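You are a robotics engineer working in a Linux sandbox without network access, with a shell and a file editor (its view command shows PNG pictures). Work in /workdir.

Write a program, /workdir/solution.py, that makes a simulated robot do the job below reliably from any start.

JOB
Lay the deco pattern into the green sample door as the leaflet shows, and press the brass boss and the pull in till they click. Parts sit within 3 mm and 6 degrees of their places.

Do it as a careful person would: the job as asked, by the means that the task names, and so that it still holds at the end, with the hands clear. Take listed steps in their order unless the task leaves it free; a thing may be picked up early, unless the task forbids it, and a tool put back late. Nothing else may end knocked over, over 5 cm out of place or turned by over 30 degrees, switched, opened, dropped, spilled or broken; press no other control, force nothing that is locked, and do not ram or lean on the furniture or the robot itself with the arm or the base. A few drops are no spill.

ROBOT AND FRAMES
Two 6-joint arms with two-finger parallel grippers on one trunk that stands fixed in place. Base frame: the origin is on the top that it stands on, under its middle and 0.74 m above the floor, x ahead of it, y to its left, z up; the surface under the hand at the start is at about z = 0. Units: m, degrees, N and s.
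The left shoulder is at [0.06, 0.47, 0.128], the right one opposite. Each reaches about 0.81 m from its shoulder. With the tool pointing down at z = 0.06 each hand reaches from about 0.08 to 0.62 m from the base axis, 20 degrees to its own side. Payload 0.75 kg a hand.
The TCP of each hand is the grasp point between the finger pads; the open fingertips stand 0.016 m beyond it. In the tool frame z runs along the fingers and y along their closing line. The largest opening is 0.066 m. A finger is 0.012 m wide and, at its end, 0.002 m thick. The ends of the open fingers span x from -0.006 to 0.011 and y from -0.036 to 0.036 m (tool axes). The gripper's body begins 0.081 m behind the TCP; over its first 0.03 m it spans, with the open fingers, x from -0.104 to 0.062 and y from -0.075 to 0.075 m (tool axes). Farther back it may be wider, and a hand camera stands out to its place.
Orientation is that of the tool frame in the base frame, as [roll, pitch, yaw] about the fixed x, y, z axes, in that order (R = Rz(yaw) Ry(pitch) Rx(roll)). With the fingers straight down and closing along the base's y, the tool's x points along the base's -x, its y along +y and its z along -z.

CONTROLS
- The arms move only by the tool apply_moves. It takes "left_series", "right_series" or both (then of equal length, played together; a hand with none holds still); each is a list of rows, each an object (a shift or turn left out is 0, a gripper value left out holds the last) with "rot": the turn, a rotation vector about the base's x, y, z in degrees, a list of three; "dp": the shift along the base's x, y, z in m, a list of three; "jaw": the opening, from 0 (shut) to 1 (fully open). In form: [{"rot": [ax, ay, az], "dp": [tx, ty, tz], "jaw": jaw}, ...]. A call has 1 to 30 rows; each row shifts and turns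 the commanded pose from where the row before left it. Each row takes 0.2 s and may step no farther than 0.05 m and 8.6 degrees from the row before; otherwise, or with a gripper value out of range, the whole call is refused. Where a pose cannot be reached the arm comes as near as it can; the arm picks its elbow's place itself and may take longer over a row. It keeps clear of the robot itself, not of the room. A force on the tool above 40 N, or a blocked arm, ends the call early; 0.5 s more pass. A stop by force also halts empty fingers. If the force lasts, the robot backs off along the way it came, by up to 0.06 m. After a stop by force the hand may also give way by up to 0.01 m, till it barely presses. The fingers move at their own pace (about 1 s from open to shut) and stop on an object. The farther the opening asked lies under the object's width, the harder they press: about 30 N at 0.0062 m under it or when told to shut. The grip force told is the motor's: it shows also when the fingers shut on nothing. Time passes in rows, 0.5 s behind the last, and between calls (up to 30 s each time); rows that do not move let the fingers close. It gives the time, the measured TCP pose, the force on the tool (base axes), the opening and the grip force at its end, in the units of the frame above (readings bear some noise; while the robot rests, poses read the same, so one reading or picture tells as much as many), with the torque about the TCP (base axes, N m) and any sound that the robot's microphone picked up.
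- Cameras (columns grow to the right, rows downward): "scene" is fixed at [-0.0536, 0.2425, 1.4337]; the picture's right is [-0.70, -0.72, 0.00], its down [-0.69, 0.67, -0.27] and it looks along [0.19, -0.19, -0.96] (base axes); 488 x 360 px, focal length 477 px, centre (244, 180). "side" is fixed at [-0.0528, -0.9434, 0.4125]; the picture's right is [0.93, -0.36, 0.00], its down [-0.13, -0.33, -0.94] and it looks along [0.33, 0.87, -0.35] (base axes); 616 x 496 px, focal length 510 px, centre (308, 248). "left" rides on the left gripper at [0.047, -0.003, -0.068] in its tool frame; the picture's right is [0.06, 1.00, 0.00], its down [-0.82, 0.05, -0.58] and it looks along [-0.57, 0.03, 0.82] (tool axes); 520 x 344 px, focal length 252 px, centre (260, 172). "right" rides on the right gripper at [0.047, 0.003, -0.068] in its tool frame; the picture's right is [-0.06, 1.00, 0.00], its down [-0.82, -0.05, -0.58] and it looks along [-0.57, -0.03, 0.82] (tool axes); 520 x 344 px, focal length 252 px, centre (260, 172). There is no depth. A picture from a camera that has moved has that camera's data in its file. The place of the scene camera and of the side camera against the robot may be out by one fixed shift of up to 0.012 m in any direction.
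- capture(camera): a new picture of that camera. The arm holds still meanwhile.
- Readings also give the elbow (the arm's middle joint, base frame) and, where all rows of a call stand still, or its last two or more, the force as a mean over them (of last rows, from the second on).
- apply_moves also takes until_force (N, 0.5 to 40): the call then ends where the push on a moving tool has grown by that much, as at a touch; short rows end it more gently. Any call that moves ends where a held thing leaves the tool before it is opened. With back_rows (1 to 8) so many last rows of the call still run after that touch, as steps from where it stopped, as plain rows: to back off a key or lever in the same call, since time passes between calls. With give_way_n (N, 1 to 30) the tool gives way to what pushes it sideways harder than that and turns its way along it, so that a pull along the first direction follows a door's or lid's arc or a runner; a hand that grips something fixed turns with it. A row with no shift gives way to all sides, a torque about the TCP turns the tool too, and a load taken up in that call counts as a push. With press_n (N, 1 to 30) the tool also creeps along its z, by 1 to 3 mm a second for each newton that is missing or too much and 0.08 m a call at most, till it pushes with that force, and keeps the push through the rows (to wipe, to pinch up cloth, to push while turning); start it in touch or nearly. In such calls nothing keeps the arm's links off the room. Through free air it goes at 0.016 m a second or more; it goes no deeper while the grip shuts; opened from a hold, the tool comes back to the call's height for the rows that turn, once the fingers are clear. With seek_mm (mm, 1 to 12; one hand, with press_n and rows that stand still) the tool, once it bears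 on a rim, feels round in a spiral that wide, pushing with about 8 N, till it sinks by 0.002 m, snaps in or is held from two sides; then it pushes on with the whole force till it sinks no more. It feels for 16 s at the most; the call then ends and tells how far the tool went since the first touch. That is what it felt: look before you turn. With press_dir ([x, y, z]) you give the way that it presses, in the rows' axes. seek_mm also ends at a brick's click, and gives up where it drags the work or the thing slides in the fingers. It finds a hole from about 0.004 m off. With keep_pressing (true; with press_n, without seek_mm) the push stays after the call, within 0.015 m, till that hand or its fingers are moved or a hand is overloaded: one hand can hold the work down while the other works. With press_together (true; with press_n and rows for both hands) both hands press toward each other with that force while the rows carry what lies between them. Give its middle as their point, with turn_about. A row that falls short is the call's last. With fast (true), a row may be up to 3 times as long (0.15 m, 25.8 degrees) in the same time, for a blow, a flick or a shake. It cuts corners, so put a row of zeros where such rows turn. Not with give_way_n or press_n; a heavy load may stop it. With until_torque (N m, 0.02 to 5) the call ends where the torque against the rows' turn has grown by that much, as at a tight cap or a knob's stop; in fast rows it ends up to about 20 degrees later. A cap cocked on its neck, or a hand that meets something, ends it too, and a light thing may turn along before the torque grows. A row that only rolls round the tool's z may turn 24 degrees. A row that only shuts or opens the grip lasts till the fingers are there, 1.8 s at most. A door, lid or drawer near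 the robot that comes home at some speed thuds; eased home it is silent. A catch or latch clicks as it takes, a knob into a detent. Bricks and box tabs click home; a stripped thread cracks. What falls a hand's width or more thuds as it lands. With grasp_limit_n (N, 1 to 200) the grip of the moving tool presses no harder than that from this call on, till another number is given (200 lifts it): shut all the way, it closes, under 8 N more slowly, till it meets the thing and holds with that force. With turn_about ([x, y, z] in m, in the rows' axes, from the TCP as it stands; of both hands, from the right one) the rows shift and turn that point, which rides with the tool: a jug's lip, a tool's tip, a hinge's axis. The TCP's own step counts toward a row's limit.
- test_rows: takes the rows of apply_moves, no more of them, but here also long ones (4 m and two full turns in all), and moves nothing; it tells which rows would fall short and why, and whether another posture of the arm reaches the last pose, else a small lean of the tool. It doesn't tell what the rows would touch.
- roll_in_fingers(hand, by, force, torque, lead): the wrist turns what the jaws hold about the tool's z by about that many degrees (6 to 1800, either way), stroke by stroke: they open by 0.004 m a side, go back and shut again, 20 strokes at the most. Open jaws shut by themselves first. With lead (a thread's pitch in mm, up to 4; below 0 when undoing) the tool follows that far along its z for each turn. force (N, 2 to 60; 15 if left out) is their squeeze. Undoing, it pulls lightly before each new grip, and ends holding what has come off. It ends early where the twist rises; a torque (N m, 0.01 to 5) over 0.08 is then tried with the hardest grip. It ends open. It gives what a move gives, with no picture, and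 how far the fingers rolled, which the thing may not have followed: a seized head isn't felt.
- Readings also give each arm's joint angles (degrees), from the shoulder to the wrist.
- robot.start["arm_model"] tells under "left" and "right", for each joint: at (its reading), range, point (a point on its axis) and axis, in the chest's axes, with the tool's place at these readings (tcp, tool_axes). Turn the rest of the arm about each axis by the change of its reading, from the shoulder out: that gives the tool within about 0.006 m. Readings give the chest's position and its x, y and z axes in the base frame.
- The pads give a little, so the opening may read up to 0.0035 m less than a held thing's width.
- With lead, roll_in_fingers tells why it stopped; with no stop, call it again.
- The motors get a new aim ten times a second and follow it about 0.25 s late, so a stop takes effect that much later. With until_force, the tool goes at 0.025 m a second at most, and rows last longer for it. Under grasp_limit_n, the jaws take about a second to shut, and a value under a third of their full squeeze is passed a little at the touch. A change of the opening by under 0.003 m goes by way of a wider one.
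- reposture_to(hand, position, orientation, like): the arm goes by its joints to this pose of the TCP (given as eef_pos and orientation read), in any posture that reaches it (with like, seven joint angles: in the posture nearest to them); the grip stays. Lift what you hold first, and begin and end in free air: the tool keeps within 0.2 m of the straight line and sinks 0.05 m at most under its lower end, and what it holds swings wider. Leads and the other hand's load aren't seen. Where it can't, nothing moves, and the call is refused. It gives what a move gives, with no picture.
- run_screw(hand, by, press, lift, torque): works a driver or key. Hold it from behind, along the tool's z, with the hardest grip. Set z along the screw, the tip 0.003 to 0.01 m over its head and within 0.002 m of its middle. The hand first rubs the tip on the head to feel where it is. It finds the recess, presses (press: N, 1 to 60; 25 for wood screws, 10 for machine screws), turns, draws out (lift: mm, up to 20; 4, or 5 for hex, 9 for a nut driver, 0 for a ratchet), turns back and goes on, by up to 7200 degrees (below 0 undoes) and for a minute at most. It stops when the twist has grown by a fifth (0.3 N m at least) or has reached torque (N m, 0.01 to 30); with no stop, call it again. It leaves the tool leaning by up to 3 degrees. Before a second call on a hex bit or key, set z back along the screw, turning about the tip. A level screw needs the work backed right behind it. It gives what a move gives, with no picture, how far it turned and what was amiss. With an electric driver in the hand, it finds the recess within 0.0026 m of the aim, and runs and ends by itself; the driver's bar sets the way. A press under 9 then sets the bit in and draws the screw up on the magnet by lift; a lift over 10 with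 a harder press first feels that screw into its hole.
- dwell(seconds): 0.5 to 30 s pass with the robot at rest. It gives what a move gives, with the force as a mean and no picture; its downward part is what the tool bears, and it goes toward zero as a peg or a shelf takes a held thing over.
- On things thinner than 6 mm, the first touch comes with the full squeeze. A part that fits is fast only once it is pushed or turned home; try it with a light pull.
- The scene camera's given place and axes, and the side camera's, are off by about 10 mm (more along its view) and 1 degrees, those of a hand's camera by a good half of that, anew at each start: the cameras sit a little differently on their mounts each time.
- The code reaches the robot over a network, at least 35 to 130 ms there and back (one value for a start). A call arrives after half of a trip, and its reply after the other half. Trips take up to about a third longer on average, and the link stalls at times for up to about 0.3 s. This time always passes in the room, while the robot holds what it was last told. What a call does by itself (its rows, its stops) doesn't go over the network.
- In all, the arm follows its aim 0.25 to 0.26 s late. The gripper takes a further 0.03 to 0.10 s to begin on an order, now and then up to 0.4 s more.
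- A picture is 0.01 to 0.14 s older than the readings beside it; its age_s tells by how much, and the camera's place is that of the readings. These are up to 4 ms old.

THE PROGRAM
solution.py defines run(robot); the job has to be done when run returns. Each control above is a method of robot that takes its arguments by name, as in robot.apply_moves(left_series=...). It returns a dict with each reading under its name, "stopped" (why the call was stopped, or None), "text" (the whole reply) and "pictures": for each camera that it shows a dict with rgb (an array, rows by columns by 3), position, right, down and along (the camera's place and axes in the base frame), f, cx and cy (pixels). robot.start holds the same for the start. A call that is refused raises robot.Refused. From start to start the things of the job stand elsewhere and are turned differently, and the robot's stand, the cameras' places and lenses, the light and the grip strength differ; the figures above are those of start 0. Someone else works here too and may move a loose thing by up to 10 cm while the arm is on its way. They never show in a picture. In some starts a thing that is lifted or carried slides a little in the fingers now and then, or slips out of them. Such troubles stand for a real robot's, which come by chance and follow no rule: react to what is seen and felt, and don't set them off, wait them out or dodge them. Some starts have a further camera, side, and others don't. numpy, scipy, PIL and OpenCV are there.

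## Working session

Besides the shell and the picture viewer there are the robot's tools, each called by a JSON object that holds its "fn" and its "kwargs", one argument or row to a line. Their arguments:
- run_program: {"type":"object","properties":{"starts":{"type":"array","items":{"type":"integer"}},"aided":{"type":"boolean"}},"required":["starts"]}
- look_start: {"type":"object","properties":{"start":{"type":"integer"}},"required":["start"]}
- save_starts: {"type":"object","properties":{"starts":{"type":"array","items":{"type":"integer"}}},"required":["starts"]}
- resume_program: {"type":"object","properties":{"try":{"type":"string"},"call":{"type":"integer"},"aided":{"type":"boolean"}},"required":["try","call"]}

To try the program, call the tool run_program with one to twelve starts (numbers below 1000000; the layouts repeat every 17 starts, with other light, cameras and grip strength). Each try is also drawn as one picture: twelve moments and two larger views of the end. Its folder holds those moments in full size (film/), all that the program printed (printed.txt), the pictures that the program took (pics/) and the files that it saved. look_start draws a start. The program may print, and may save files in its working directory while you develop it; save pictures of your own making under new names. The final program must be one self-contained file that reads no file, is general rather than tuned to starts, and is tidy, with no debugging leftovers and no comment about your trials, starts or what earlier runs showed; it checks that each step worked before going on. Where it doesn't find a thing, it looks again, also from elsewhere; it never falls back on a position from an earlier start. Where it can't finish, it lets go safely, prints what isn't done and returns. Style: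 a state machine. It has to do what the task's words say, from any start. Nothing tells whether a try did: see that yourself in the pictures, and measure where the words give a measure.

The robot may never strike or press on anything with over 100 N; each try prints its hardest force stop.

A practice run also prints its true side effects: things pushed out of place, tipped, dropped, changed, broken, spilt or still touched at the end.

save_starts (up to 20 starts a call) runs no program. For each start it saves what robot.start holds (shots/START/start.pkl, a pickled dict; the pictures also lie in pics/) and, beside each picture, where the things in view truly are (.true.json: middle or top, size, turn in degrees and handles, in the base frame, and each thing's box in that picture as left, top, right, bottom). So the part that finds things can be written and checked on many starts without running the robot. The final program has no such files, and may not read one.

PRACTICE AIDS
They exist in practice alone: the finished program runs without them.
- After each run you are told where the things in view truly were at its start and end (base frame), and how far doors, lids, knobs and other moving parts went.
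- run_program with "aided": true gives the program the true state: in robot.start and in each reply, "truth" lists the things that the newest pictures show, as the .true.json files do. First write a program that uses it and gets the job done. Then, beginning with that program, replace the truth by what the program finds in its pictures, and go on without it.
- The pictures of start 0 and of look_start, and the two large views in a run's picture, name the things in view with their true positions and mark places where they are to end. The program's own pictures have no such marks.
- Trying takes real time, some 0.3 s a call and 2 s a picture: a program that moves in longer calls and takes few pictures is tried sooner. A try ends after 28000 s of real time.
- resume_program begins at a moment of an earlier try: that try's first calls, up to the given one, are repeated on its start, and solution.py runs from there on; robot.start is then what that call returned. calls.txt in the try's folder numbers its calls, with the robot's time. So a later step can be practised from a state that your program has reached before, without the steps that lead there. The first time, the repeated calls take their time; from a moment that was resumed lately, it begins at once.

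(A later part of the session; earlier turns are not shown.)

```bash
cd /workdir; wc -l src/*.py dev/*.py; cat src/10_head.py src/20_shapes.py
```

```text
   110 src/10_head.py
   383 src/20_shapes.py
   227 src/30_vision.py
    79 src/35_search.py
   211 src/36_parts.py
   142 src/40_kin.py
   132 src/50_hand.py
   281 src/55_room.py
   596 src/60_job.py
    42 dev/drops.py
   133 dev/exp1.py
    35 dev/exp2.py
   130 dev/harness.py
    21 dev/log.py
    28 dev/probe_body.py
  2550 total
"""Lay the deco pattern into the sample door and press the boss and the pull home.

The arms' readings are only roughly true, so all fine work goes by the hand cameras:
outline models of the fingers, the door and the parts are fitted to their pictures.
A state machine (class Job) takes the parts in the order of the leaflet.

Units are metres, radians and newtons. A pose is a 4 x 4 matrix. A twist is a rotation
vector followed by a shift.
"""
import re
from collections import Counter, namedtuple
from copy import copy
from functools import partial
from itertools import islice, product

import cv2
import numpy as np
from scipy.ndimage import gaussian_filter1d, maximum_filter1d
from scipy.optimize import linear_sum_assignment
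from scipy.spatial.transform import Rotation

cv2.setNumThreads(1)

MM = 0.001
DEG = np.pi / 180
UP = np.array([0.0, 0.0, 1.0])
DOWN = np.diag([-1.0, 1.0, -1.0])  # the tool's axes with the fingers straight down


# ---------------------------------------------------------------------------- poses

def rot(vector):
    return cv2.Rodrigues(np.array(vector, float))[0]


def rot_z(angle):
    return rot([0, 0, angle])


def rot_vector(matrix):
    return Rotation.from_matrix(matrix).as_rotvec()


def pose(rotation=np.eye(3), position=(0, 0, 0)):
    result = np.eye(4)
    result[:3, :3], result[:3, 3] = rotation, position
    return result


def shift(x=0.0, y=0.0, z=0.0):
    return pose(position=(x, y, z))


def flat_pose(x, y, yaw, z=0.0):
    return pose(rot_z(yaw), (x, y, z))


def turned_by(x=0.0, y=0.0, z=0.0):
    """A turn by degrees about z, then about y, then about x."""
    return pose(rot([x * DEG, 0, 0]) @ rot([0, y * DEG, 0]) @ rot_z(z * DEG))


def inv(frame):
    return pose(frame[:3, :3].T, -frame[:3, :3].T @ frame[:3, 3])


def apply(frame, points):
    return np.asarray(points) @ frame[:3, :3].T + frame[:3, 3]


def from_twist(twist):
    return pose(rot(twist[:3]), twist[3:])


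def to_twist(frame):
    return np.r_[rot_vector(frame[:3, :3]), frame[:3, 3]]


def yaw_of(frame):
    return np.arctan2(frame[1, 0], frame[0, 0])


def tilt_of(frame):
    return np.arccos(min(abs(frame[2, 2]), 1.0))


def levelled(frame, z=0.0):
    return flat_pose(frame[0, 3], frame[1, 3], yaw_of(frame), z)


def wrap(angle):
    return (angle + np.pi) % (2 * np.pi) - np.pi


def norm(vectors):
    return np.linalg.norm(vectors, axis=-1)


def unit(vectors):
    return vectors / np.maximum(norm(vectors), 1e-12)[..., None]


def angle_between(one, other):
    return np.arccos((one * other).sum(-1).clip(-1, 1))


def spread(turn, move):
    """Standard deviations of a twist, from degrees and millimetres (one or three of each)."""
    return np.r_[np.broadcast_to(turn, 3) * DEG, np.broadcast_to(move, 3) * MM]


# --------------------------------------------------------------------------- shapes

def arc_line(radius, half_angle, facets, middle):
    """Corners of a faceted arc, anticlockwise, whose centre lies at (0, -middle)."""
    angles = np.linspace(-half_angle, half_angle, facets + 1)
    return np.c_[-radius * np.sin(angles), radius * np.cos(angles) - middle]


def circle(radius, facets=24):
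    angles = np.arange(facets) * 2 * np.pi / facets
    return radius * np.c_[np.cos(angles), np.sin(angles)]


def rectangle(length, width):
    return np.array([[1, -1], [1, 1], [-1, 1], [-1, -1]]) * [length / 2, width / 2]


def rhombus(length, width):
    return np.array([[1, 0], [0, 1], [-1, 0], [0, -1]]) * [length / 2, width / 2]


def widened(outline, margin):
    along = unit(np.roll(outline, -1, 0) - outline)
    after = np.c_[along[:, 1], -along[:, 0]]
    before = np.roll(after, 1, 0)
    return outline + margin * (before + after) / (1 + (before * after).sum(1))[:, None]


def trace(corners, z, step, closed=True):
    """Points spaced along an anticlockwise outline, and its outward normals there."""
    ends = np.roll(corners, -1, 0) if closed else corners[1:]
    points, normals = [], []
    for start, end in zip(corners, ends):
        count = max(1, round(norm(end - start) / step))
        along = unit(end - start)
        for share in (np.arange(count) + 0.5) / count:
            points.append([*(start + share * (end - start)), z])
            normals.append([along[1], -along[0], 0.0])
    return np.array(points), np.array(normals)


class Marks:
    """Model points on edges and lines that a camera can see.

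    Each has its line's direction and a direction across it. `half` is half the width of a
    thin line (0 for an edge), `wall` the height of the wall behind a face's rim (minus that,
    at the wall's foot), and `falls` tells that the picture gets darker across the edge.
    """

    FIELDS = ("points", "along", "across", "half", "wall", "falls")

    def __init__(self, points, across, along=None, half=0.0, wall=0.0, falls=False):
        self.points, self.across = points, across
        self.along = np.cross(UP, across) if along is None else along
        self.half, self.wall, self.falls = (
            np.broadcast_to(value, len(points)) for value in (half, wall, falls))

    def __len__(self):
        return len(self.points)

    def __getitem__(self, chosen):
        return Marks(**{name: getattr(self, name)[chosen] for name in self.FIELDS})

    def moved(self, frame):
        turn = frame[:3, :3].T
        return Marks(apply(frame, self.points), self.across @ turn, self.along @ turn,
                     self.half, self.wall, self.falls)

    @classmethod
    def joined(cls, several):
        return cls(**{name: np.concatenate([getattr(marks, name) for marks in several])
                      for name in cls.FIELDS})


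class Prism:
    """An upright solid with an outline, and a map of the distance from that outline."""

    CELL = 0.25 * MM

    def __init__(self, outline, low, high, step, bevel=0.0):
        self.outline, self.low, self.high = outline, low, high
        self.corner = outline.min(0) - 40 * MM
        columns, rows = ((np.ptp(outline, axis=0) + 80 * MM) / self.CELL).astype(int)
        solid = np.zeros((rows, columns), np.uint8)
        cells = np.round((outline - self.corner) / self.CELL * 16).astype(np.int32)
        cv2.fillPoly(solid, [cells], 1, shift=4)
        self.distances = self.CELL * (cv2.distanceTransform(1 - solid, cv2.DIST_L2, 5)
                                      - cv2.distanceTransform(solid, cv2.DIST_L2, 5) + 0.5)
        self.faces = []
        for z, out in ((high, 1), (low, -1)):
            rims = ((trace(widened(outline, -bevel), z, step), 1), (trace(outline, z - out * bevel, step), 1),
                    (trace(outline, z - out * bevel, 1.5 * step), -1))
            self.faces.append([out * UP] + [
                Marks(points, normals, np.cross(out * UP, normals), wall=sign * (high - low))
                for (points, normals), sign in rims])
        self.rim = self.faces[0][1]

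    def seen_marks(self, eye):
        """The rims that show; beyond a face, the bevel's outer edge instead of its inner one."""
        def facing(marks, slope=0.0):
            return ((eye - marks.points) * (marks.across + slope)).sum(1) > 0

        marks = []
        for out, rim, shoulder, foot in self.faces:
            if (eye - rim.points[0]) @ out > 0:
                marks += [rim[facing(rim) | ~facing(rim, out)],
                          shoulder[facing(shoulder, out) & ~facing(shoulder)]]
            else:
                marks.append(foot[facing(foot)])
        return Marks.joined(marks)

    def corner_marks(self, eye):
        """The walls' sharp corners, and the lines along which they turn out of sight."""
        along = unit(np.roll(self.outline, -1, 0) - self.outline)
        after = np.c_[along[:, 1], -along[:, 0]]
        before = np.roll(after, 1, 0)
        first, second = (((eye[:2] - self.outline) * side).sum(1) > 0 for side in (before, after))
        shown = (first != second) | first & ((before * after).sum(1) < 0.7)
        heights = np.arange(self.low + 1.5 * MM, self.high - MM, 2 * MM)
        corners, across = (np.repeat(values[shown], len(heights), 0)
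                           for values in (self.outline, unit(before + after)))
        return Marks(np.c_[corners, np.tile(heights, shown.sum())], np.insert(across, 2, 0, axis=1),
                     np.tile(UP, (len(corners), 1)))

    def distance(self, points):
        """How far points lie outside the outline; it levels off beyond 40 mm."""
        cells = np.round((points[..., :2] - self.corner) / self.CELL).astype(int)
        rows, columns = self.distances.shape
        return self.distances[cells[..., 1].clip(0, rows - 1), cells[..., 0].clip(0, columns - 1)]

    def hides(self, points, eye, margin):
        rays = eye - points
        slab = (np.array([self.low + 0.2 * MM, self.high - 0.2 * MM]) - points[:, 2:]) / (rays[:, 2:] + 1e-9)
        enters, leaves = np.sort(slab).T.clip(0, np.minimum(0.12 / norm(rays), 1))
        count = max(7, int(np.max((leaves - enters) * norm(rays), initial=0) / (5 * MM)))
        inside = points + np.linspace(enters, leaves, count)[..., None] * rays
        return (leaves > enters) & (self.distance(inside).min(0) < margin)


class Bar(Prism):
    """A round bar that lies along x."""

    def __init__(self, length, radius, top):
        super().__init__(rectangle(length, 2 * radius), top - 1.7 * radius, top, 2 * MM)
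        self.length, self.radius = length, radius

    def seen_marks(self, eye):
        axis = (self.high - self.radius) * UP
        toward = np.arctan2(eye[2] - axis[2], eye[1])
        marks = []
        for side in (1, -1):
            angles = toward + side * np.array([88, 50, 15]) * DEG
            out = np.c_[0 * angles, np.cos(angles), np.sin(angles)]
            flank = np.outer(np.linspace(-0.46, 0.46, 20), [self.length, 0, 0])
            marks.append(Marks(axis + self.radius * out[0] + flank, np.tile(out[0], (20, 1)),
                               np.tile([1.0, 0, 0], (20, 1))))
            for end in (0.5, -0.5):
                marks.append(Marks(axis + self.radius * out + [end * self.length, 0, 0],
                                   np.tile([np.sign(end), 0, 0], (3, 1)), np.cross([1, 0, 0], out)))
        return Marks.joined(marks)


PART_HEIGHT = 17 * MM
INLAY_HEIGHT = 17.25 * MM
GRIP_HEIGHT = 9.5 * MM  # of the fingertips above a part's underside
LEANS = np.array([0, 10, -10, 20, -20, 28, -28, 35, -35]) * DEG
SWAYS = np.array([0, 8, -8, 15, -15]) * DEG

# Corners of a finger's outline in the tool frame, with y counted from its gripping face:
# up the camera's side, both corners of the tip, up the far side.
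FINGER = np.array([[12.93, 14.23, -14], [7.14, 0.12, 16], [-2.88, -0.12, 15.08],
                   [-13.71, 2.92, -14.92]]) * MM
TIP = np.array([2.1, 0.0, 16.0]) * MM  # midway between the fingertips
WIDEST = 66 * MM


class Grips:
    """Ways to hold a part, as poses of the tool in the part's frame.

    A place is the pose of the fingertips (z out of the part, y across it), the part's thickness
    there and a cost. In a hold the tool may lean about the closing line. To fetch the part it may
    also sway sideways: the shutting fingers set the part straight.
    """

    def __init__(self, places):
        ways = list(product(places, LEANS))
        self.fetches = np.array([[
            frame @ pose(rot([sway, 0, 0]) @ rot([0, lean, 0]) @ DOWN, 4 * MM * abs(lean) * UP) @ shift(*-TIP)
            for sway in SWAYS] for (frame, _, _), lean in ways])
        self.holds = self.fetches[:, 0]
        self.widths = np.array([width for (_, width, _), _ in ways])
        self.costs = np.array([cost + lean ** 2 * (4 if lean > 0 else 7) for (_, _, cost), lean in ways])


class Kind:
    """One sort of part. Its frame lies in its underside, with x along its length.

    `tints` bounds how much redder and yellower than the table it looks. `places` tells where it
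    may be taken when it lies face up, and `tumbles` how else it can come to lie. `turns` tells in
    how many ways it fits its pocket, and is 0 for a round part.
    """

    def __init__(self, name, tints, prisms, places, tumbles, lines=(), turns=1, clicks=False):
        self.name, self.tints, self.prisms, self.lines = name, tints, prisms, lines
        self.turns, self.clicks = turns, clicks
        self.outline = prisms[0].outline
        self.slides = [np.eye(4)]  # small motions that hardly change how it looks
        self.height = prisms[-1].high
        self.corners = np.vstack([np.insert(prism.outline, 2, z, axis=1)
                                  for prism in prisms for z in (prism.low, prism.high)])
        self.radius = norm(self.corners[:, :2]).max()
        self.symmetries = np.array([flat_pose(0, 0, 2 * np.pi * way / (turns or 12))
                                    for way in range(turns or 12)])
        self.flip = shift(z=prisms[0].high) @ turned_by(y=180)
        self.rests = []  # the ways it can lie, each centred on a level surface
        for turn in (np.eye(4), *tumbles):
            low, high = apply(turn, self.corners).min(0), apply(turn, self.corners).max(0)
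            self.rests.append(shift(*-(low + high)[:2] / 2, -low[2]) @ turn)
        self.grips = Grips(places)
        self.odd_grips = Grips(list(self.odd_places(places)))

    def odd_places(self, places):
        """Where to take it when it isn't face up: from its underside, or by its two faces."""
        for frame, width, cost in places:
            yield self.flip @ frame, width, cost
            for side, way in product((90, -90), (0, 180)):
                yield (levelled(frame, self.height / 2) @ turned_by(x=side, z=way) @ shift(z=-MM),
                       self.height, cost)

    def distance(self, points):
        return self.prisms[0].distance(points)

    def gap(self, points):
        """Roughly how far points lie outside the solid."""
        return np.maximum(self.distance(points), abs(points[..., 2] - self.height / 2) - self.height / 2)

    def middle_at(self, frame):
        return apply(frame, self.corners.mean(0))

    def hides(self, points, eye, margin):
        return np.any([prism.hides(points, eye, margin) for prism in self.prisms], axis=0)

    def seen_marks(self, eye, on_edge=False):
        marks = list(self.lines) if unit(eye - self.height * UP)[2] > 0.2 else []
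        for prism in self.prisms:
            own = prism.seen_marks(eye)
            if on_edge and not isinstance(prism, Bar):
                own = Marks.joined([own, prism.corner_marks(eye)])
            hidden = [other.hides(own.points, eye, -0.6 * MM) for other in self.prisms
                      if other is not prism or not isinstance(prism, Bar)]
            marks.append(own[~np.any(hidden, axis=0)])
        return Marks.joined(marks)

    def marks_at(self, frame, eye):
        """The marks, in its own frame, that it shows when it lies at a pose."""
        return self.seen_marks(apply(inv(frame), eye), tilt_of(frame) > 60 * DEG)


class Pull(Kind):
    def odd_places(self, places):
        """By its ends when it lies on its side, and by its blade when it stands on end."""
        for side, way in product((90, -90), (90, -90)):
            yield shift(z=8 * MM) @ turned_by(x=side, z=way), 34.4 * MM, 0
            yield shift(z=14 * MM) @ turned_by(y=side, z=way + 90) @ shift(z=10 * MM), 5 * MM, 0


def inlay_marks(line):
    """A thin line on a part's top, and its two square ends."""
    marks = [Marks(*trace(line, INLAY_HEIGHT, 2.5 * MM, False), half=0.75 * MM)]
    for end, before in ((line[0], line[1]), (line[-1], line[-2])):
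        out = np.r_[unit(end - before), 0.0]
        row = np.outer(np.linspace(-0.3, 0.3, 5) * MM, np.cross(UP, out))
        marks.append(Marks(np.r_[end, INLAY_HEIGHT] + row, np.tile(out, (5, 1))))
    return marks


def arc_kind(name, tints, inner, outer, half_angle, facets, inlay_facets, grip_angles):
    """An arc is taken off its middle, so that the camera sees the nearer end."""
    middle = (inner + outer) / 2
    outline = np.vstack([arc_line(outer, half_angle, facets, middle),
                         arc_line(inner, half_angle, facets, middle)[::-1]])
    lines = []
    for radius in (middle - 3.5 * MM, middle + 3.6 * MM):
        lines += inlay_marks(arc_line(radius, half_angle - 3 * MM / radius, inlay_facets, middle))
    places = [(shift(y=-middle) @ turned_by(z=side * angle) @ shift(0, middle, GRIP_HEIGHT)
               @ turned_by(z=180 * (side < 0)), outer - inner, 2.0 * rank)
              for rank, angle in enumerate(grip_angles) for side in (1, -1)]
    kind = Kind(name, tints, [Prism(outline, 0, PART_HEIGHT, 2.5 * MM, 0.9 * MM)], places,
                [turned_by(y=180), turned_by(x=90), turned_by(x=-90)], lines)
    kind.bend = middle
    kind.slides = [shift(y=-middle) @ flat_pose(0, 0, slide * MM / middle) @ shift(y=middle)
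                   for slide in (0, 1.5, -1.5, 3, -3, 4.5, -4.5)]
    return kind


RING = arc_kind("gold half ring", [(-0.03, 0.14), (0.08, 1)],
                35 * MM, 53 * MM, 77 * DEG, 14, 13, (16.5, 38.5))
TEAL = arc_kind("long teal arc", [(-2, -0.105), (-1, 0.05)],
                72 * MM, 94 * MM, 38.5 * DEG, 7, 7, (11, 22))
CREAM = arc_kind("long cream arc", [(-0.105, 0.01), (-1, 0.02)],
                 72 * MM, 94 * MM, 38.5 * DEG, 7, 7, (11, 22))
GREEN = arc_kind("short green arc", [(-2, -0.06), (-1, 0.2)],
                 40 * MM, 60 * MM, 44 * DEG, 8, 7, (5.5, 27.5))
DIAMOND = Kind("orange diamond", [(0.04, 1), (-0.15, 0.35)],
               [Prism(rhombus(54.4 * MM, 32.2 * MM), 0, PART_HEIGHT, 2 * MM)],
               [(flat_pose(0, 0, yaw * DEG, GRIP_HEIGHT), 27.7 * MM, 0)
                for yaw in (30.6, -30.6, 149.4, -149.4)],
               [turned_by(y=180), turned_by(x=90, z=30.6), turned_by(x=-90, z=30.6)],
               [Marks(*trace(rhombus(23.6 * MM, 14.1 * MM), INLAY_HEIGHT, 1.5 * MM))], turns=2)
BOSS = Kind("round brass boss", [(-0.03, 0.2), (0.12, 1)],
            [Prism(circle(16.5 * MM, 48), 0, 15.6 * MM, 2 * MM, 0.5 * MM),
             Prism(circle(11.7 * MM, 36), 15.6 * MM, 18.7 * MM, 2 * MM),
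             Prism(circle(6.75 * MM, 20), 18.7 * MM, 21.6 * MM, 2 * MM)],
            [(flat_pose(0, 0, yaw * DEG, GRIP_HEIGHT), 33 * MM, 0) for yaw in range(0, 360, 30)],
            [turned_by(y=180), turned_by(x=149), turned_by(x=90)], turns=0, clicks=True)
PULL = Pull("brass tab pull", [(-0.03, 0.3), (0.12, 1)],
            [Prism(rectangle(34.4 * MM, 14.2 * MM), 0.5 * MM, 4.9 * MM, 1.5 * MM),
             Prism(rectangle(34.4 * MM, 3.8 * MM), 4.9 * MM, 22.7 * MM, 2 * MM),
             Bar(34.4 * MM, 3 * MM, 27.8 * MM)],
            [(flat_pose(0, 0, yaw, 13 * MM), 5 * MM, 0) for yaw in (0, np.pi)],
            [turned_by(x=102), turned_by(y=90)], turns=2, clicks=True)
KINDS = (RING, TEAL, CREAM, GREEN, DIAMOND, BOSS, PULL)

DOOR_OUTLINE = rectangle(250 * MM, 340 * MM)
DOOR_TOP = 21 * MM
POCKET_FLOOR = 16.8 * MM
CLEARANCE = 0.7 * MM


class Pocket:
    """A part's place in the door's frame: x away from the robot, origin on the table."""

    def __init__(self, kind, where, x, y, yaw):
        self.kind, self.name = kind, f"{kind.name} ({where})"
        self.seat = flat_pose(x, y, yaw, POCKET_FLOOR)
        points, normals = trace(widened(kind.outline, CLEARANCE), 0.0, 3 * MM)
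        self.floor = Marks(points, normals, falls=True).moved(self.seat)

    def seen_marks(self, eye):
        """The outline of the pale floor: its own edge, or the rim where that hides it."""
        floor = self.floor
        behind_rim = ((eye - floor.points) * floor.across).sum(1) > 0
        points = floor.points + np.outer(behind_rim, UP * (DOOR_TOP - POCKET_FLOOR))
        return Marks(points, floor.across, falls=True)


def arc_pocket(kind, where, direction, x=0.0, y=0.0):
    angle = direction * DEG
    return Pocket(kind, where, x + kind.bend * np.cos(angle), y + kind.bend * np.sin(angle),
                  angle - np.pi / 2)


# The pattern, step by step as the leaflet numbers it.
STEPS = (
    [Pocket(BOSS, "middle", 0, 0, 0)],
    [arc_pocket(RING, "left", 90), arc_pocket(RING, "right", -90)],
    [arc_pocket(TEAL, "far", 0), arc_pocket(TEAL, "near", 180)],
    [arc_pocket(CREAM, "left", 90), arc_pocket(CREAM, "right", -90)],
    [arc_pocket(GREEN, "far left", -135, 113 * MM, 158 * MM),
     arc_pocket(GREEN, "far right", 135, 113 * MM, -158 * MM),
     arc_pocket(GREEN, "near left", -45, -113 * MM, 158 * MM),
     arc_pocket(GREEN, "near right", 45, -113 * MM, -158 * MM)],
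    [Pocket(DIAMOND, "left", 0, 135 * MM, 0), Pocket(DIAMOND, "right", 0, -135 * MM, 0)],
    [Pocket(PULL, "far edge", 113.4 * MM, -52 * MM, np.pi / 2)],
)
POCKETS = [pocket for step in STEPS for pocket in step]
DOOR_SLAB = Prism(DOOR_OUTLINE, 2 * MM, DOOR_TOP, 6 * MM)
MAT_EDGE = Marks(*trace(widened(DOOR_OUTLINE, 10 * MM), 2 * MM, 6 * MM))  # of the mat under the door
LEAFLET_WIDTH, LEAFLET_HEIGHT, LEAFLET_LEAN = 0.42, 0.27, 27 * DEG


def finger_marks(opening):
    marks = []
    for side, (first, count) in product((1, -1), ((0, 24), (1, 10), (2, 24))):
        corners = (FINGER + [0, opening / 2, 0]) * [1, side, 1]
        start, end = corners[first], corners[first + 1]
        points = start + np.linspace(0.08, 0.92, count)[:, None] * (end - start)
        across = np.tile([-0.3 * (first == 0), side, 0.0], (count, 1))
        across = across if first else np.tile([-1.0, 0.0, -0.3], (count, 1))
        marks.append(Marks(points, across, np.tile(unit(end - start), (count, 1)), falls=True))
    return Marks.joined(marks)
```

```bash
cd /workdir; cat src/30_vision.py
```

```text
# --------------------------------------------------------------------------- vision

def camera_pose(picture):
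    axes = np.array([picture["right"], picture["down"], picture["along"]], float).T
    left, _, right = np.linalg.svd(axes)
    return pose(left @ right, picture["position"])


class View:
    """A picture, the best known pose of its camera, and the pixels that show no fingers."""

    def __init__(self, picture, frame):
        self.image = np.asarray(picture["rgb"], np.float32)
        self.frame = frame
        self.focal = picture["f"]
        self.centre = np.array([picture["cx"], picture["cy"]]) - 0.5
        self.clear = np.zeros(self.image.shape[:2], np.uint8)
        self.clear[2:-2, 2:-2] = 1

    @property
    def eye(self):
        return self.frame[:3, 3]

    def project(self, points):
        seen = (points - self.eye) @ self.frame[:3, :3]
        return seen[..., :2] / np.maximum(seen[..., 2:], 1e-3) * self.focal + self.centre

    def colours(self, pixels):
        return cv2.remap(self.image, pixels.astype(np.float32), None, cv2.INTER_LINEAR,
                         borderMode=cv2.BORDER_REPLICATE)

    def shows(self, pixels):
        rows, columns = self.clear.shape
        cells = np.round(pixels).astype(int)
        return self.clear[cells[..., 1].clip(0, rows - 1), cells[..., 0].clip(0, columns - 1)] > 0

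    def mask_fingers(self, tool, opening):
        covered = np.zeros_like(self.clear)
        for side in (1, -1):
            corners = self.project(apply(tool, (FINGER + [0, opening / 2, 0]) * [1, side, 1]))
            near, far = (corners[tip] + 900 * unit(corners[up] - corners[tip])
                         for up, tip in ((0, 1), (3, 2)))
            outline = np.array([near, corners[1], corners[2], far, (near + far) - corners[1]])
            cv2.fillPoly(covered, [np.round(outline).astype(np.int32)], 1)
        self.clear[cv2.dilate(covered, np.ones((7, 7), np.uint8)) > 0] = 0

    def masked(self, shapes, margin):
        """The same view without these polygons or lines, nor what lies within some pixels of them."""
        covered = np.zeros_like(self.clear)
        for shape in shapes:
            cv2.fillPoly(covered, [np.round(self.project(shape)).astype(np.int32)], 1)
        view = copy(self)
        view.clear = self.clear * (cv2.dilate(covered, np.ones([2 * margin + 1] * 2, np.uint8)) == 0)
        return view

    def without(self, kind, frame):
        return self.masked([apply(frame, np.insert(prism.outline, 2, z, axis=1)) for prism in kind.prisms
                            for z in np.linspace(prism.low, prism.high, 12)], 4)


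class Probe:
    """How edge-like the picture is along the normals of projected marks."""

    STEP = 0.5  # pixels between samples

    def __init__(self, view, marks, reach):
        pixels = view.project(marks.points)
        along = unit(view.project(marks.points + 0.1 * MM * marks.along) - pixels)
        across = (view.project(marks.points + 0.1 * MM * marks.across) - pixels) / (0.1 * MM)
        normals = np.c_[along[:, 1], -along[:, 0]]
        scale = (across * normals).sum(1)
        self.view, self.marks, self.pixels = view, marks, pixels
        self.normals = normals * np.sign(scale)[:, None]
        self.offsets = np.arange(-reach - 5, reach + 5 + self.STEP / 2, self.STEP)
        rays = pixels[:, None] + self.offsets[:, None] * self.normals[:, None]
        colours = view.colours(rays)
        slopes = gaussian_filter1d(colours, 1.4, axis=1, order=1) / self.STEP
        sharp = slopes - gaussian_filter1d(slopes, 7.0, axis=1)
        contrast = norm(sharp) / np.sqrt(3)
        contrast[marks.falls] = np.maximum(-slopes[marks.falls, :, 0], 0)
        lines = marks.half > 0
        if lines.any():
            half = np.maximum(marks.half[lines] * abs(scale[lines]), 1.0) / self.STEP
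            index = np.arange(len(self.offsets)) + np.zeros((len(half), 1), int)
            sides = [np.take_along_axis(
                slopes[lines], (index + sign * np.round(half).astype(int)[:, None]).clip(
                    0, len(self.offsets) - 1)[..., None], 1) for sign in (-1, 1)]
            contrast[lines] = np.sqrt(np.maximum(-(sides[0] * sides[1]).mean(2), 0))
        self.contrast = contrast * view.shows(rays)
        level = gaussian_filter1d(colours.mean(2), 6.0, axis=1)
        faint = np.where(marks.falls, 2.5, 1.0)[:, None] * (1.0 + 0.014 * level)
        crests = self.contrast >= maximum_filter1d(self.contrast, 5, axis=1)
        self.strength = crests * self.contrast ** 2 / (self.contrast ** 2 + faint ** 2)
        foot = view.project(marks.points - marks.wall[:, None] * np.cross(marks.across, marks.along)) - pixels
        facing = ((view.eye - marks.points) * marks.across).sum(1) > 0
        wall = abs((foot * self.normals).sum(1)) * facing
        self.noise = np.where((wall > 0.3) & (wall < 3), 0.6 + 0.5 * wall, 0.5)
        self.noise = np.where(lines, 0.35, self.noise) * np.where(marks.wall < 0, 1.5, 1.0)

    def jacobian(self, pivot):
        """Pixels that each mark moves along its normal, for a twist in the pivot's frame."""
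        axes = pivot[:3, :3]
        arms = self.marks.points - pivot[:3, 3]
        motions = [np.cross(axis, arms) for axis in axes.T] + list(axes.T)
        return np.stack([((self.view.project(self.marks.points + 1e-5 * motion) - self.pixels)
                          * self.normals).sum(1) / 1e-5 for motion in motions], axis=1)

    def softened(self, blur):
        """For each offset, the strength of the best edge nearby, fading over `blur` pixels."""
        result = self.strength.copy()
        for steps in range(1, min(int(2.5 * blur / self.STEP), len(self.offsets) - 1) + 1):
            faded = self.strength * np.exp(-0.5 * (steps * self.STEP / blur) ** 2)
            np.maximum(result[:, steps:], faded[:, :-steps], out=result[:, steps:])
            np.maximum(result[:, :-steps], faded[:, steps:], out=result[:, :-steps])
        return result

    def support(self, offsets, table):
        index = ((offsets - self.offsets[0]) / self.STEP + 0.5).astype(np.int32)
        return table[np.arange(len(table)), index.clip(0, len(self.offsets) - 1)]

    def nearest(self, blur):
        """For each mark, the offset and the strength of the best edge nearby."""
        rows = np.arange(len(self.strength))
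        faded = self.strength * np.exp(-0.5 * (self.offsets / blur) ** 2)
        best = faded[:, 1:-1].argmax(1) + 1
        before, peak, after = (self.contrast[rows, best + k] for k in (-1, 0, 1))
        fine = 0.5 * (before - after) / np.minimum(before - 2 * peak + after, -1e-6)
        return self.offsets[best] + self.STEP * fine.clip(-0.5, 0.5), faded[rows, best]


# quality: the share of the marks in view that lie on edges; sigma: what doubt remains.
Fit = namedtuple("Fit", "frame quality count information sigma")


def fit_model(view, model, guess, sigma, pivot=None):
    """Fit the pose of a model (its marks) to a picture.

    `sigma` is the doubt in the guess, as a twist in the frame `pivot`. A swarm of trial poses
    finds the right edges within that doubt, and least squares settle on them.
    """
    pivot = guess if pivot is None else pivot
    hung = inv(pivot) @ guess

    def probe_at(twist, reach):
        marks = model.moved(pivot @ from_twist(twist) @ hung)
        marks = marks[view.shows(view.project(marks.points))]
        if len(marks) < 12:
            return None, None
        return Probe(view, marks, reach), pose(pivot[:3, :3], (pivot @ from_twist(twist))[:3, 3])

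    lost = Fit(guess, 0.0, 0, np.zeros((6, 6)), sigma)
    random = np.random.default_rng(0)
    twist = np.zeros(6)
    for scatter in (1.0, 0.3):
        probe, centre = probe_at(twist, 3)
        if probe is None:
            return lost
        jacobian = probe.jacobian(centre)
        swing = np.median(norm(jacobian * sigma)) * scatter
        probe, _ = probe_at(twist, int(min(3.5 * swing + 3, 60)))
        some = slice(None, None, 1 + len(jacobian) // 250)
        swarm = random.normal(size=(2000, 6)) * sigma * scatter
        blur = max(swing / 3, 1.0)
        while True:
            support = probe.support((swarm @ jacobian[some].T).astype(np.float32),
                                    probe.softened(blur)[some]).mean(1)
            support -= 0.004 * (((twist + swarm) / sigma) ** 2).sum(1)
            best = swarm[np.argsort(-support)[:40]]
            if blur < 0.9:
                break
            blur *= 0.65
            shape = np.linalg.cholesky(np.linalg.inv(
                jacobian.T @ jacobian / len(jacobian) / (0.7 * blur) ** 2
                + np.diag(4 / (sigma * scatter) ** 2)))
            swarm = np.vstack([best, np.repeat(best, 20, 0) + random.normal(size=(800, 6)) @ shape.T])
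        twist = twist + best[0]
    for blur in (2.0, 1.5, 1.0, 1.0):
        probe, centre = probe_at(twist, 2)
        if probe is None:
            return lost
        jacobian = probe.jacobian(centre)
        offsets, strength = probe.nearest(blur)
        step = np.zeros(6)
        for _ in range(4):
            misses = (offsets - jacobian @ step) / probe.noise
            weights = strength / probe.noise ** 2 / (1 + (misses / blur) ** 2) / 4
            information = jacobian.T @ (weights[:, None] * jacobian)
            posterior = np.linalg.inv(information + np.diag(sigma ** -2.0))
            step = posterior @ (jacobian.T @ (weights * offsets) - twist / sigma ** 2)
        twist = twist + step
    return Fit(pivot @ from_twist(twist) @ hung, float(strength.mean()), len(strength),
               information, np.sqrt(np.diag(posterior)))


def fit_part(view, kind, guess, sigma, pivot=None):
    return fit_model(view, kind.marks_at(guess, view.eye), guess, sigma, pivot)


def fit_closely(view, kind, guess, sigma, pivot=None):
    """Fit a part, and then again from starts near by: an arc fits nearly as well when slid along."""
    rough = fit_part(view, kind, guess, sigma, pivot)
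    fits = [fit_part(view, kind, rough.frame @ slide, spread([0.4, 0.7, 0.5], [0.6, 0.6, 1]), pivot)
            for slide in kind.slides]
    return fits[np.argmax([fit.quality - 0.002 * rank for rank, fit in enumerate(fits)])]


def evidence(fit):
    """For choosing between models: each mark that is borne out counts for one, the others against."""
    return (fit.quality - 0.42) * fit.count


def door_marks(eye, seated):
    """The door's marks, given the parts in it as {pocket: pose in the door's frame}."""
    rim = DOOR_SLAB.rim
    marks = [rim[((eye - rim.points) * rim.across).sum(1) < 0]]
    marks += [pocket.seen_marks(eye) for pocket in POCKETS if pocket not in seated]
    for pocket, frame in seated.items():
        own = pocket.kind.seen_marks(apply(inv(frame), eye))
        marks.append(own[own.points[:, 2] > 5 * MM].moved(frame))
    owners = np.repeat([None] * (len(marks) - len(seated)) + list(seated), [len(m) for m in marks])
    marks = Marks.joined(marks)
    hidden = np.zeros(len(marks), bool)
    for pocket, frame in seated.items():
        hidden |= (owners != pocket) & pocket.kind.hides(
            apply(inv(frame), marks.points), apply(inv(frame), eye), 1.5 * MM)
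    return marks[~hidden]
```

```bash
cd /workdir; cat src/35_search.py src/36_parts.py
```

```text
class TopView:
    """A view laid flat onto a level plane: rows run along y and columns along x."""

    def __init__(self, view, z, low, high, cell):
        self.cell = cell
        xs, ys = np.meshgrid(np.arange(low[0], high[0], cell), np.arange(low[1], high[1], cell))
        self.points = np.dstack([xs, ys, np.full_like(xs, z)])
        pixels = view.project(self.points)
        self.valid = view.shows(pixels) & ((self.points - view.eye) @ view.frame[:3, 2] > 0.02)
        pixel_size = view.eye[2] / view.focal
        image = cv2.GaussianBlur(view.image, (0, 0), max(0.4 * cell / pixel_size, 0.3))
        self.image = cv2.remap(image, pixels.astype(np.float32), None, cv2.INTER_LINEAR,
                               borderMode=cv2.BORDER_REPLICATE)

    def keep(self, wanted):
        """Cut it down to the wanted cells."""
        self.valid &= wanted
        left, top, width, height = cv2.boundingRect(self.valid.astype(np.uint8))
        box = np.s_[top:top + height, left:left + width]
        self.points, self.valid, self.image = self.points[box], self.valid[box], self.image[box]

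    def patch(self, radius, yaw=0.0):
        """The points of a square template, in the frame of a thing turned by yaw."""
        count = int(radius / self.cell) + 1
        xs, ys = np.meshgrid(*[np.arange(-count, count + 1) * self.cell] * 2)
        return np.dstack([xs, ys, 0 * xs]) @ rot_z(yaw)

    def edges(self):
        """The direction of the edges as the cosine and sine of twice their angle."""
        slopes = [cv2.Sobel(np.log(self.image + 8), cv2.CV_32F, *order) / 8
                  for order in ((1, 0), (0, 1))]
        xx, yy, xy = ((slopes[a] * slopes[b]).mean(2) for a, b in ((0, 0), (1, 1), (0, 1)))
        return np.dstack([xx - yy, 2 * xy]) * (self.valid / (xx + yy + 0.025 ** 2))[..., None]

    def edge_template(self, points, along, radius):
        """What edges() gives for lines through these points, none beyond this radius."""
        count = int(radius / self.cell) + 2
        kernel = np.zeros((2 * count + 1, 2 * count + 1, 2), np.float32)
        columns, rows = np.round(points[:, :2].T / self.cell).astype(int).clip(-count, count) + count
        angles, lengths = 2 * np.arctan2(along[:, 1], along[:, 0]), norm(along[:, :2])
        np.add.at(kernel, (rows, columns), -np.c_[np.cos(angles), np.sin(angles)] * lengths[:, None])
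        return kernel / lengths.sum()

    def sweep(self, features, template, yaws, least, apart=30 * MM):
        """Scores and level poses at which template(yaw) matches the features, the best first."""
        best = np.full(features.shape[:2], -np.inf, np.float32)
        best_yaw = np.zeros(best.shape)
        layers = cv2.split(features.astype(np.float32))
        for yaw in yaws:
            kernels = cv2.split(template(yaw).astype(np.float32))
            score = sum(cv2.filter2D(layer, -1, kernel, borderType=cv2.BORDER_CONSTANT)
                        for layer, kernel in zip(layers, kernels))
            best_yaw[score > best] = yaw
            best = np.maximum(best, score)
        around = np.ones([int(apart / self.cell) | 1] * 2, np.uint8)
        summits = (best > least) & (best >= cv2.dilate(best, around))
        order = np.argsort(-best[summits])
        return [(score, flat_pose(x, y, yaw)) for score, (x, y, _), yaw
                in zip(*(values[summits][order] for values in (best, self.points, best_yaw)))]


def guess_door(view, low, high, yaws):
    """A rough pose of the door, from where the picture is green; None if it isn't in view."""
    top = TopView(view, DOOR_TOP, low, high, 4 * MM)
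    red, green = top.image[..., 0], top.image[..., 1]
    greenness = np.clip(12 * ((green - red) / (green + red + 10) - 0.03), -1, 1) * top.valid

    def template(yaw):
        points = top.patch(0.25, yaw)
        outside = DOOR_SLAB.distance(points)
        kernel = 1.0 * (outside < 0) - 1.0 * ((outside > 0) & (outside < 25 * MM))
        for pocket in POCKETS:
            kernel[pocket.kind.distance(apply(inv(pocket.seat), points)) < CLEARANCE] = -2
        return kernel / abs(kernel).sum()

    places = top.sweep(greenness, template, yaws, 0.02)
    return places[0][1] if places else None


def log_tints(colours):
    """Redness and yellowness, which shade doesn't change."""
    return -np.diff(np.log(colours + 8), axis=-1)


def colour_suits(view, kind, frame, table=None):
    """Whether what lies there has the part's colour, against the table's (else the surround's)."""
    xs, ys = np.meshgrid(*[np.linspace(-1, 1, 61) * (kind.radius + 30 * MM)] * 2)
    points = np.c_[xs.ravel(), ys.ravel(), np.full(xs.size, PART_HEIGHT if table is None else 9 * MM)]
    outside = kind.distance(points)
    pixels = view.project(apply(frame, points))
    colours, shown = view.colours(pixels[None])[0], view.shows(pixels)
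    inner, outer = colours[shown & (outside < -2 * MM)], colours[shown & (abs(outside - 25 * MM) < 10 * MM)]
    if not len(inner) or not len(outer):
        return False
    if kind.clicks and np.percentile(inner[:, 1], 60) > 250:  # brass that glares shows no colour
        return True
    table = outer if table is None else table
    tint = np.median(log_tints(inner), 0) - np.median(log_tints(table), 0)
    bright = np.percentile(inner.max(1), 70) > 0.5 * np.median(table.max(1))
    return bright and all(low < value < high for value, (low, high) in zip(tint, kind.tints))


def outline_guesses(top, edges, kind):
    """Poses at which the picture's edges run like the part's outline."""
    def template(yaw):
        rim = kind.prisms[0].rim.moved(flat_pose(0, 0, yaw))
        return top.edge_template(rim.points, rim.along, kind.radius)

    yaws = np.arange(0, 2 * np.pi / kind.turns, 9 * DEG) if kind.turns else [0.0]
    return [frame for _, frame in top.sweep(edges, template, yaws, 0.47)[:8]]


def brass_guesses(top):
    """Poses to try for the pull, which is too tall to have one outline: on yellow patches."""
    yellow = log_tints(top.image)[..., 1]
    patches = np.clip((yellow - np.median(yellow[top.valid])) / 0.25, 0, 1) * top.valid
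    radius = norm(top.patch(36 * MM))
    core, around = radius < 12 * MM, (radius > 26 * MM) & (radius < 36 * MM)
    places = top.sweep(patches, lambda _: core / core.sum() - 2 * around / around.sum(), [0], 0.45)
    return [place @ flat_pose(0, 0, yaw) for _, place in places[:4] for yaw in np.arange(9) * 20 * DEG]


class Part(namedtuple("Part", "kind frame merit", defaults=[5.0])):
    """A part at a pose. Its merit tells how well, how large and how whole it was seen there."""

    @property
    def middle(self):
        return self.kind.middle_at(self.frame)


def sighting(view, kind, fit):
    """The part that a fit shows, or None if the fit is poor."""
    whole = min(fit.count / len(kind.marks_at(fit.frame, view.eye)), 1)
    if fit.quality < 0.5 or whole < 0.7:
        return None
    size = min(7 * kind.radius / norm(view.eye - fit.frame[:3, 3]), 2)
    frame = levelled(fit.frame) if lies_ready(fit.frame) else fit.frame
    return Part(kind, frame, (fit.quality - 0.48) * whole ** 3 * size)


def lies_ready(frame):
    """Whether a part lies face up and flat on the table."""
    return frame[2, 2] > np.cos(5 * DEG) and frame[2, 3] < 9 * MM


def overlap(one, other):
    """Whether two parts claim the same place."""
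    if norm(one.frame[:3, 3] - other.frame[:3, 3]) > one.kind.radius + other.kind.radius:
        return False
    large, small = sorted((one, other), key=lambda part: (tilt_of(part.frame) > 1, -part.kind.radius))
    points = apply(inv(large.frame) @ small.frame, small.kind.prisms[0].rim.points)
    return norm(one.middle - other.middle) < 15 * MM or (large.kind.gap(points) < 5 * MM).mean() > 0.25


def apart(parts):
    """Those of the parts that overlap none before them."""
    kept = []
    for part in parts:
        if not any(overlap(part, other) for other in kept):
            kept.append(part)
    return kept


def below(view, cell, is_wanted):
    """The wanted part of what lies below a camera, laid flat at the height of the parts."""
    reach = view.eye[2] + 0.1
    top = TopView(view, PART_HEIGHT, view.eye[:2] - reach, view.eye[:2] + reach, cell)
    top.keep(is_wanted(top.points) & (norm(top.points[..., :2] - view.eye[:2]) < reach))
    return top


def find_parts(view, room):
    """The parts that lie face up on the table below a camera."""
    top = below(view, 2.5 * MM, room.is_open_table)
    if not top.valid.any():
        return []
    edges, guesses, found, sure = top.edges(), {}, [], []
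    for kind in KINDS:
        shape = TEAL if kind is CREAM else kind
        if shape not in guesses:
            guesses[shape] = brass_guesses(top) if kind is PULL else outline_guesses(top, edges, shape)
        for guess in guesses[shape]:
            taken = any(overlap(Part(kind, guess), part) for part in sure)
            if taken or not colour_suits(view, kind, guess):
                continue
            fit = fit_part(view, kind, guess, spread([0.3, 0.3, 6], [3, 3, 2]))
            part = sighting(view, kind, fit)
            found += [part] if part else []
            sure += [part] if part and fit.quality > 0.68 else []
    return apart(sorted(found, key=lambda part: -part.merit))


def without_known(view, room, kind):
    """The view with the door's edges and the loose parts of all but one kind masked out."""
    eye = apply(inv(room.door), view.eye)
    marks = Marks.joined(
        [door_marks(eye, room.seated), DOOR_SLAB.seen_marks(eye), MAT_EDGE]
        + [pocket.floor.moved(shift(z=DOOR_TOP - POCKET_FLOOR)) for pocket in POCKETS]).moved(room.door)
    marks = marks[view.shows(view.project(marks.points))]
    view = view.masked(marks.points[:, None] + marks.along[:, None] * [[2.5 * MM], [-2.5 * MM]], 2)
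    for part in room.loose():
        if part.kind is not kind and view.shows(view.project(part.frame[:3, 3])):
            view = view.without(part.kind, part.frame)
    return view


def resting_guesses(view, kind, spot, base):
    """Scored poses at which the edges near a spot run like the part's, resting in any way on a base."""
    def laid_flat(points):
        return view.eye + (points - view.eye) * (base + 12 * MM - view.eye[2]) / (points[..., 2:] - view.eye[2])

    def template(rest, yaw):
        frame = flat_pose(*centre[:2], yaw, base) @ rest
        marks = kind.marks_at(frame, view.eye).moved(frame)
        points = laid_flat(marks.points)
        return top.edge_template(points - centre, laid_flat(marks.points + MM * marks.along) - points, reach)

    centre, reach = laid_flat(spot), kind.radius + 40 * MM
    top = TopView(view, centre[2], centre[:2] - reach, centre[:2] + reach, 2 * MM)
    edges, yaws = top.edges(), np.arange(36) * 10 * DEG
    return [(score, shift(z=base) @ frame @ rest) for rest in kind.rests
            for score, frame in top.sweep(edges, partial(template, rest), yaws, 0.25)[:2]]


def least_support(view, kind, frame):
    """How well a view bears out a part's edges, in the direction in which it does so least."""
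    probe = Probe(view, kind.marks_at(frame, view.eye).moved(frame), 2)
    weights = (probe.normals @ circle(1, 12).T) ** 4 * view.shows(probe.pixels)[:, None]
    return (probe.nearest(1.0)[1] @ weights / (weights.sum(0) + 2)).min()


def find_fallen(view, room, kind, near=None):
    """The parts of one kind that lie in any way on the table or the door, below a camera or near a point."""
    view = copy(view)
    fit = fit_model(view, door_marks(apply(inv(room.door), view.eye), room.seated), room.door,
                    spread(1, 4), shift(*view.eye))
    if fit.quality > 0.6 and fit.count > 150:
        view.frame = room.door @ inv(fit.frame) @ view.frame
    news = without_known(view, room, kind)
    top = below(news, 2.5 * MM, room.is_table)
    if not top.valid.any():
        return []
    disc = norm(top.patch(kind.radius)) < kind.radius
    busy = top.sweep(norm(top.edges()) ** 2, lambda _: disc / disc.sum(), [0], 0.03, 50 * MM)
    guesses = []
    for spot in [place[:3, 3] + PART_HEIGHT * UP for _, place in busy[:12]] if near is None else [near]:
        off_door = DOOR_SLAB.distance(apply(inv(room.door), spot))
        for base in [0] * int(off_door > -25 * MM) + [DOOR_TOP] * int(off_door < 25 * MM):
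            guesses += resting_guesses(news, kind, spot, base)

    def is_free(frame):
        taken = any(overlap(Part(kind, frame), part) for part in room.inlaid() if part.kind is kind)
        return not taken and room.gap(apply(frame, kind.corners)).min() > -12 * MM

    def fit_resting(frame):
        may_lean = room.gap(apply(frame, kind.corners), others).min() < 8 * MM
        sigma = spread([10, 10, 5], [3, 3, 6]) if may_lean else spread([1.5, 1.5, 5], 3)
        return fit_part(view, kind, frame, sigma, shift(*kind.middle_at(frame)))

    others = [part for part in room.loose() if part.kind is not kind]
    table = top.image[top.valid & room.is_open_table(top.points)]
    frames = (frame for _, frame in sorted(guesses, key=lambda guess: -guess[0]))
    likely = islice((frame for frame in frames if is_free(frame) and colour_suits(view, kind, frame, table)), 30)
    parts = [sighting(view, kind, fit) for fit in sorted(map(fit_resting, likely), key=evidence, reverse=True)]
    return apart([part for part in parts
                  if part and is_free(part.frame) and least_support(news, kind, part.frame) > 0.42])


def find_leaflet(views, door):
    """The middle of the leaflet's foot edge: where something pale begins beyond the door."""
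    low, high = door[:2, 3] + [0.14, -0.55], door[:2, 3] + [0.6, 0.55]
    paleness, seen = 0, 0
    for view in views:
        whole = TopView(view, 0, view.eye[:2] - 0.3, view.eye[:2] + 0.3, 10 * MM)
        table = np.percentile(log_tints(whole.image).sum(2)[whole.valid], 70)
        top = TopView(view, 0, low, high, 4 * MM)
        paleness += np.clip((table - log_tints(top.image).sum(2)) / 0.06 - 1.5, -1, 1) * top.valid
        seen += top.valid

    def template(yaw):
        x, y, _ = top.patch(0.27, yaw).transpose(2, 0, 1)
        board = (x > 0) & (x < 0.04) & (abs(y) < LEAFLET_WIDTH / 2)
        around = (x > -0.03) & (x < 0.04) & (abs(y) < LEAFLET_WIDTH / 2 + 0.04) & ~board
        return (board / board.sum() - around / around.sum()) / 2

    places = top.sweep(paleness / np.maximum(seen, 1), template, np.arange(-20, 21, 2) * DEG, 0.3)
    return places[0][1] if places else None
```

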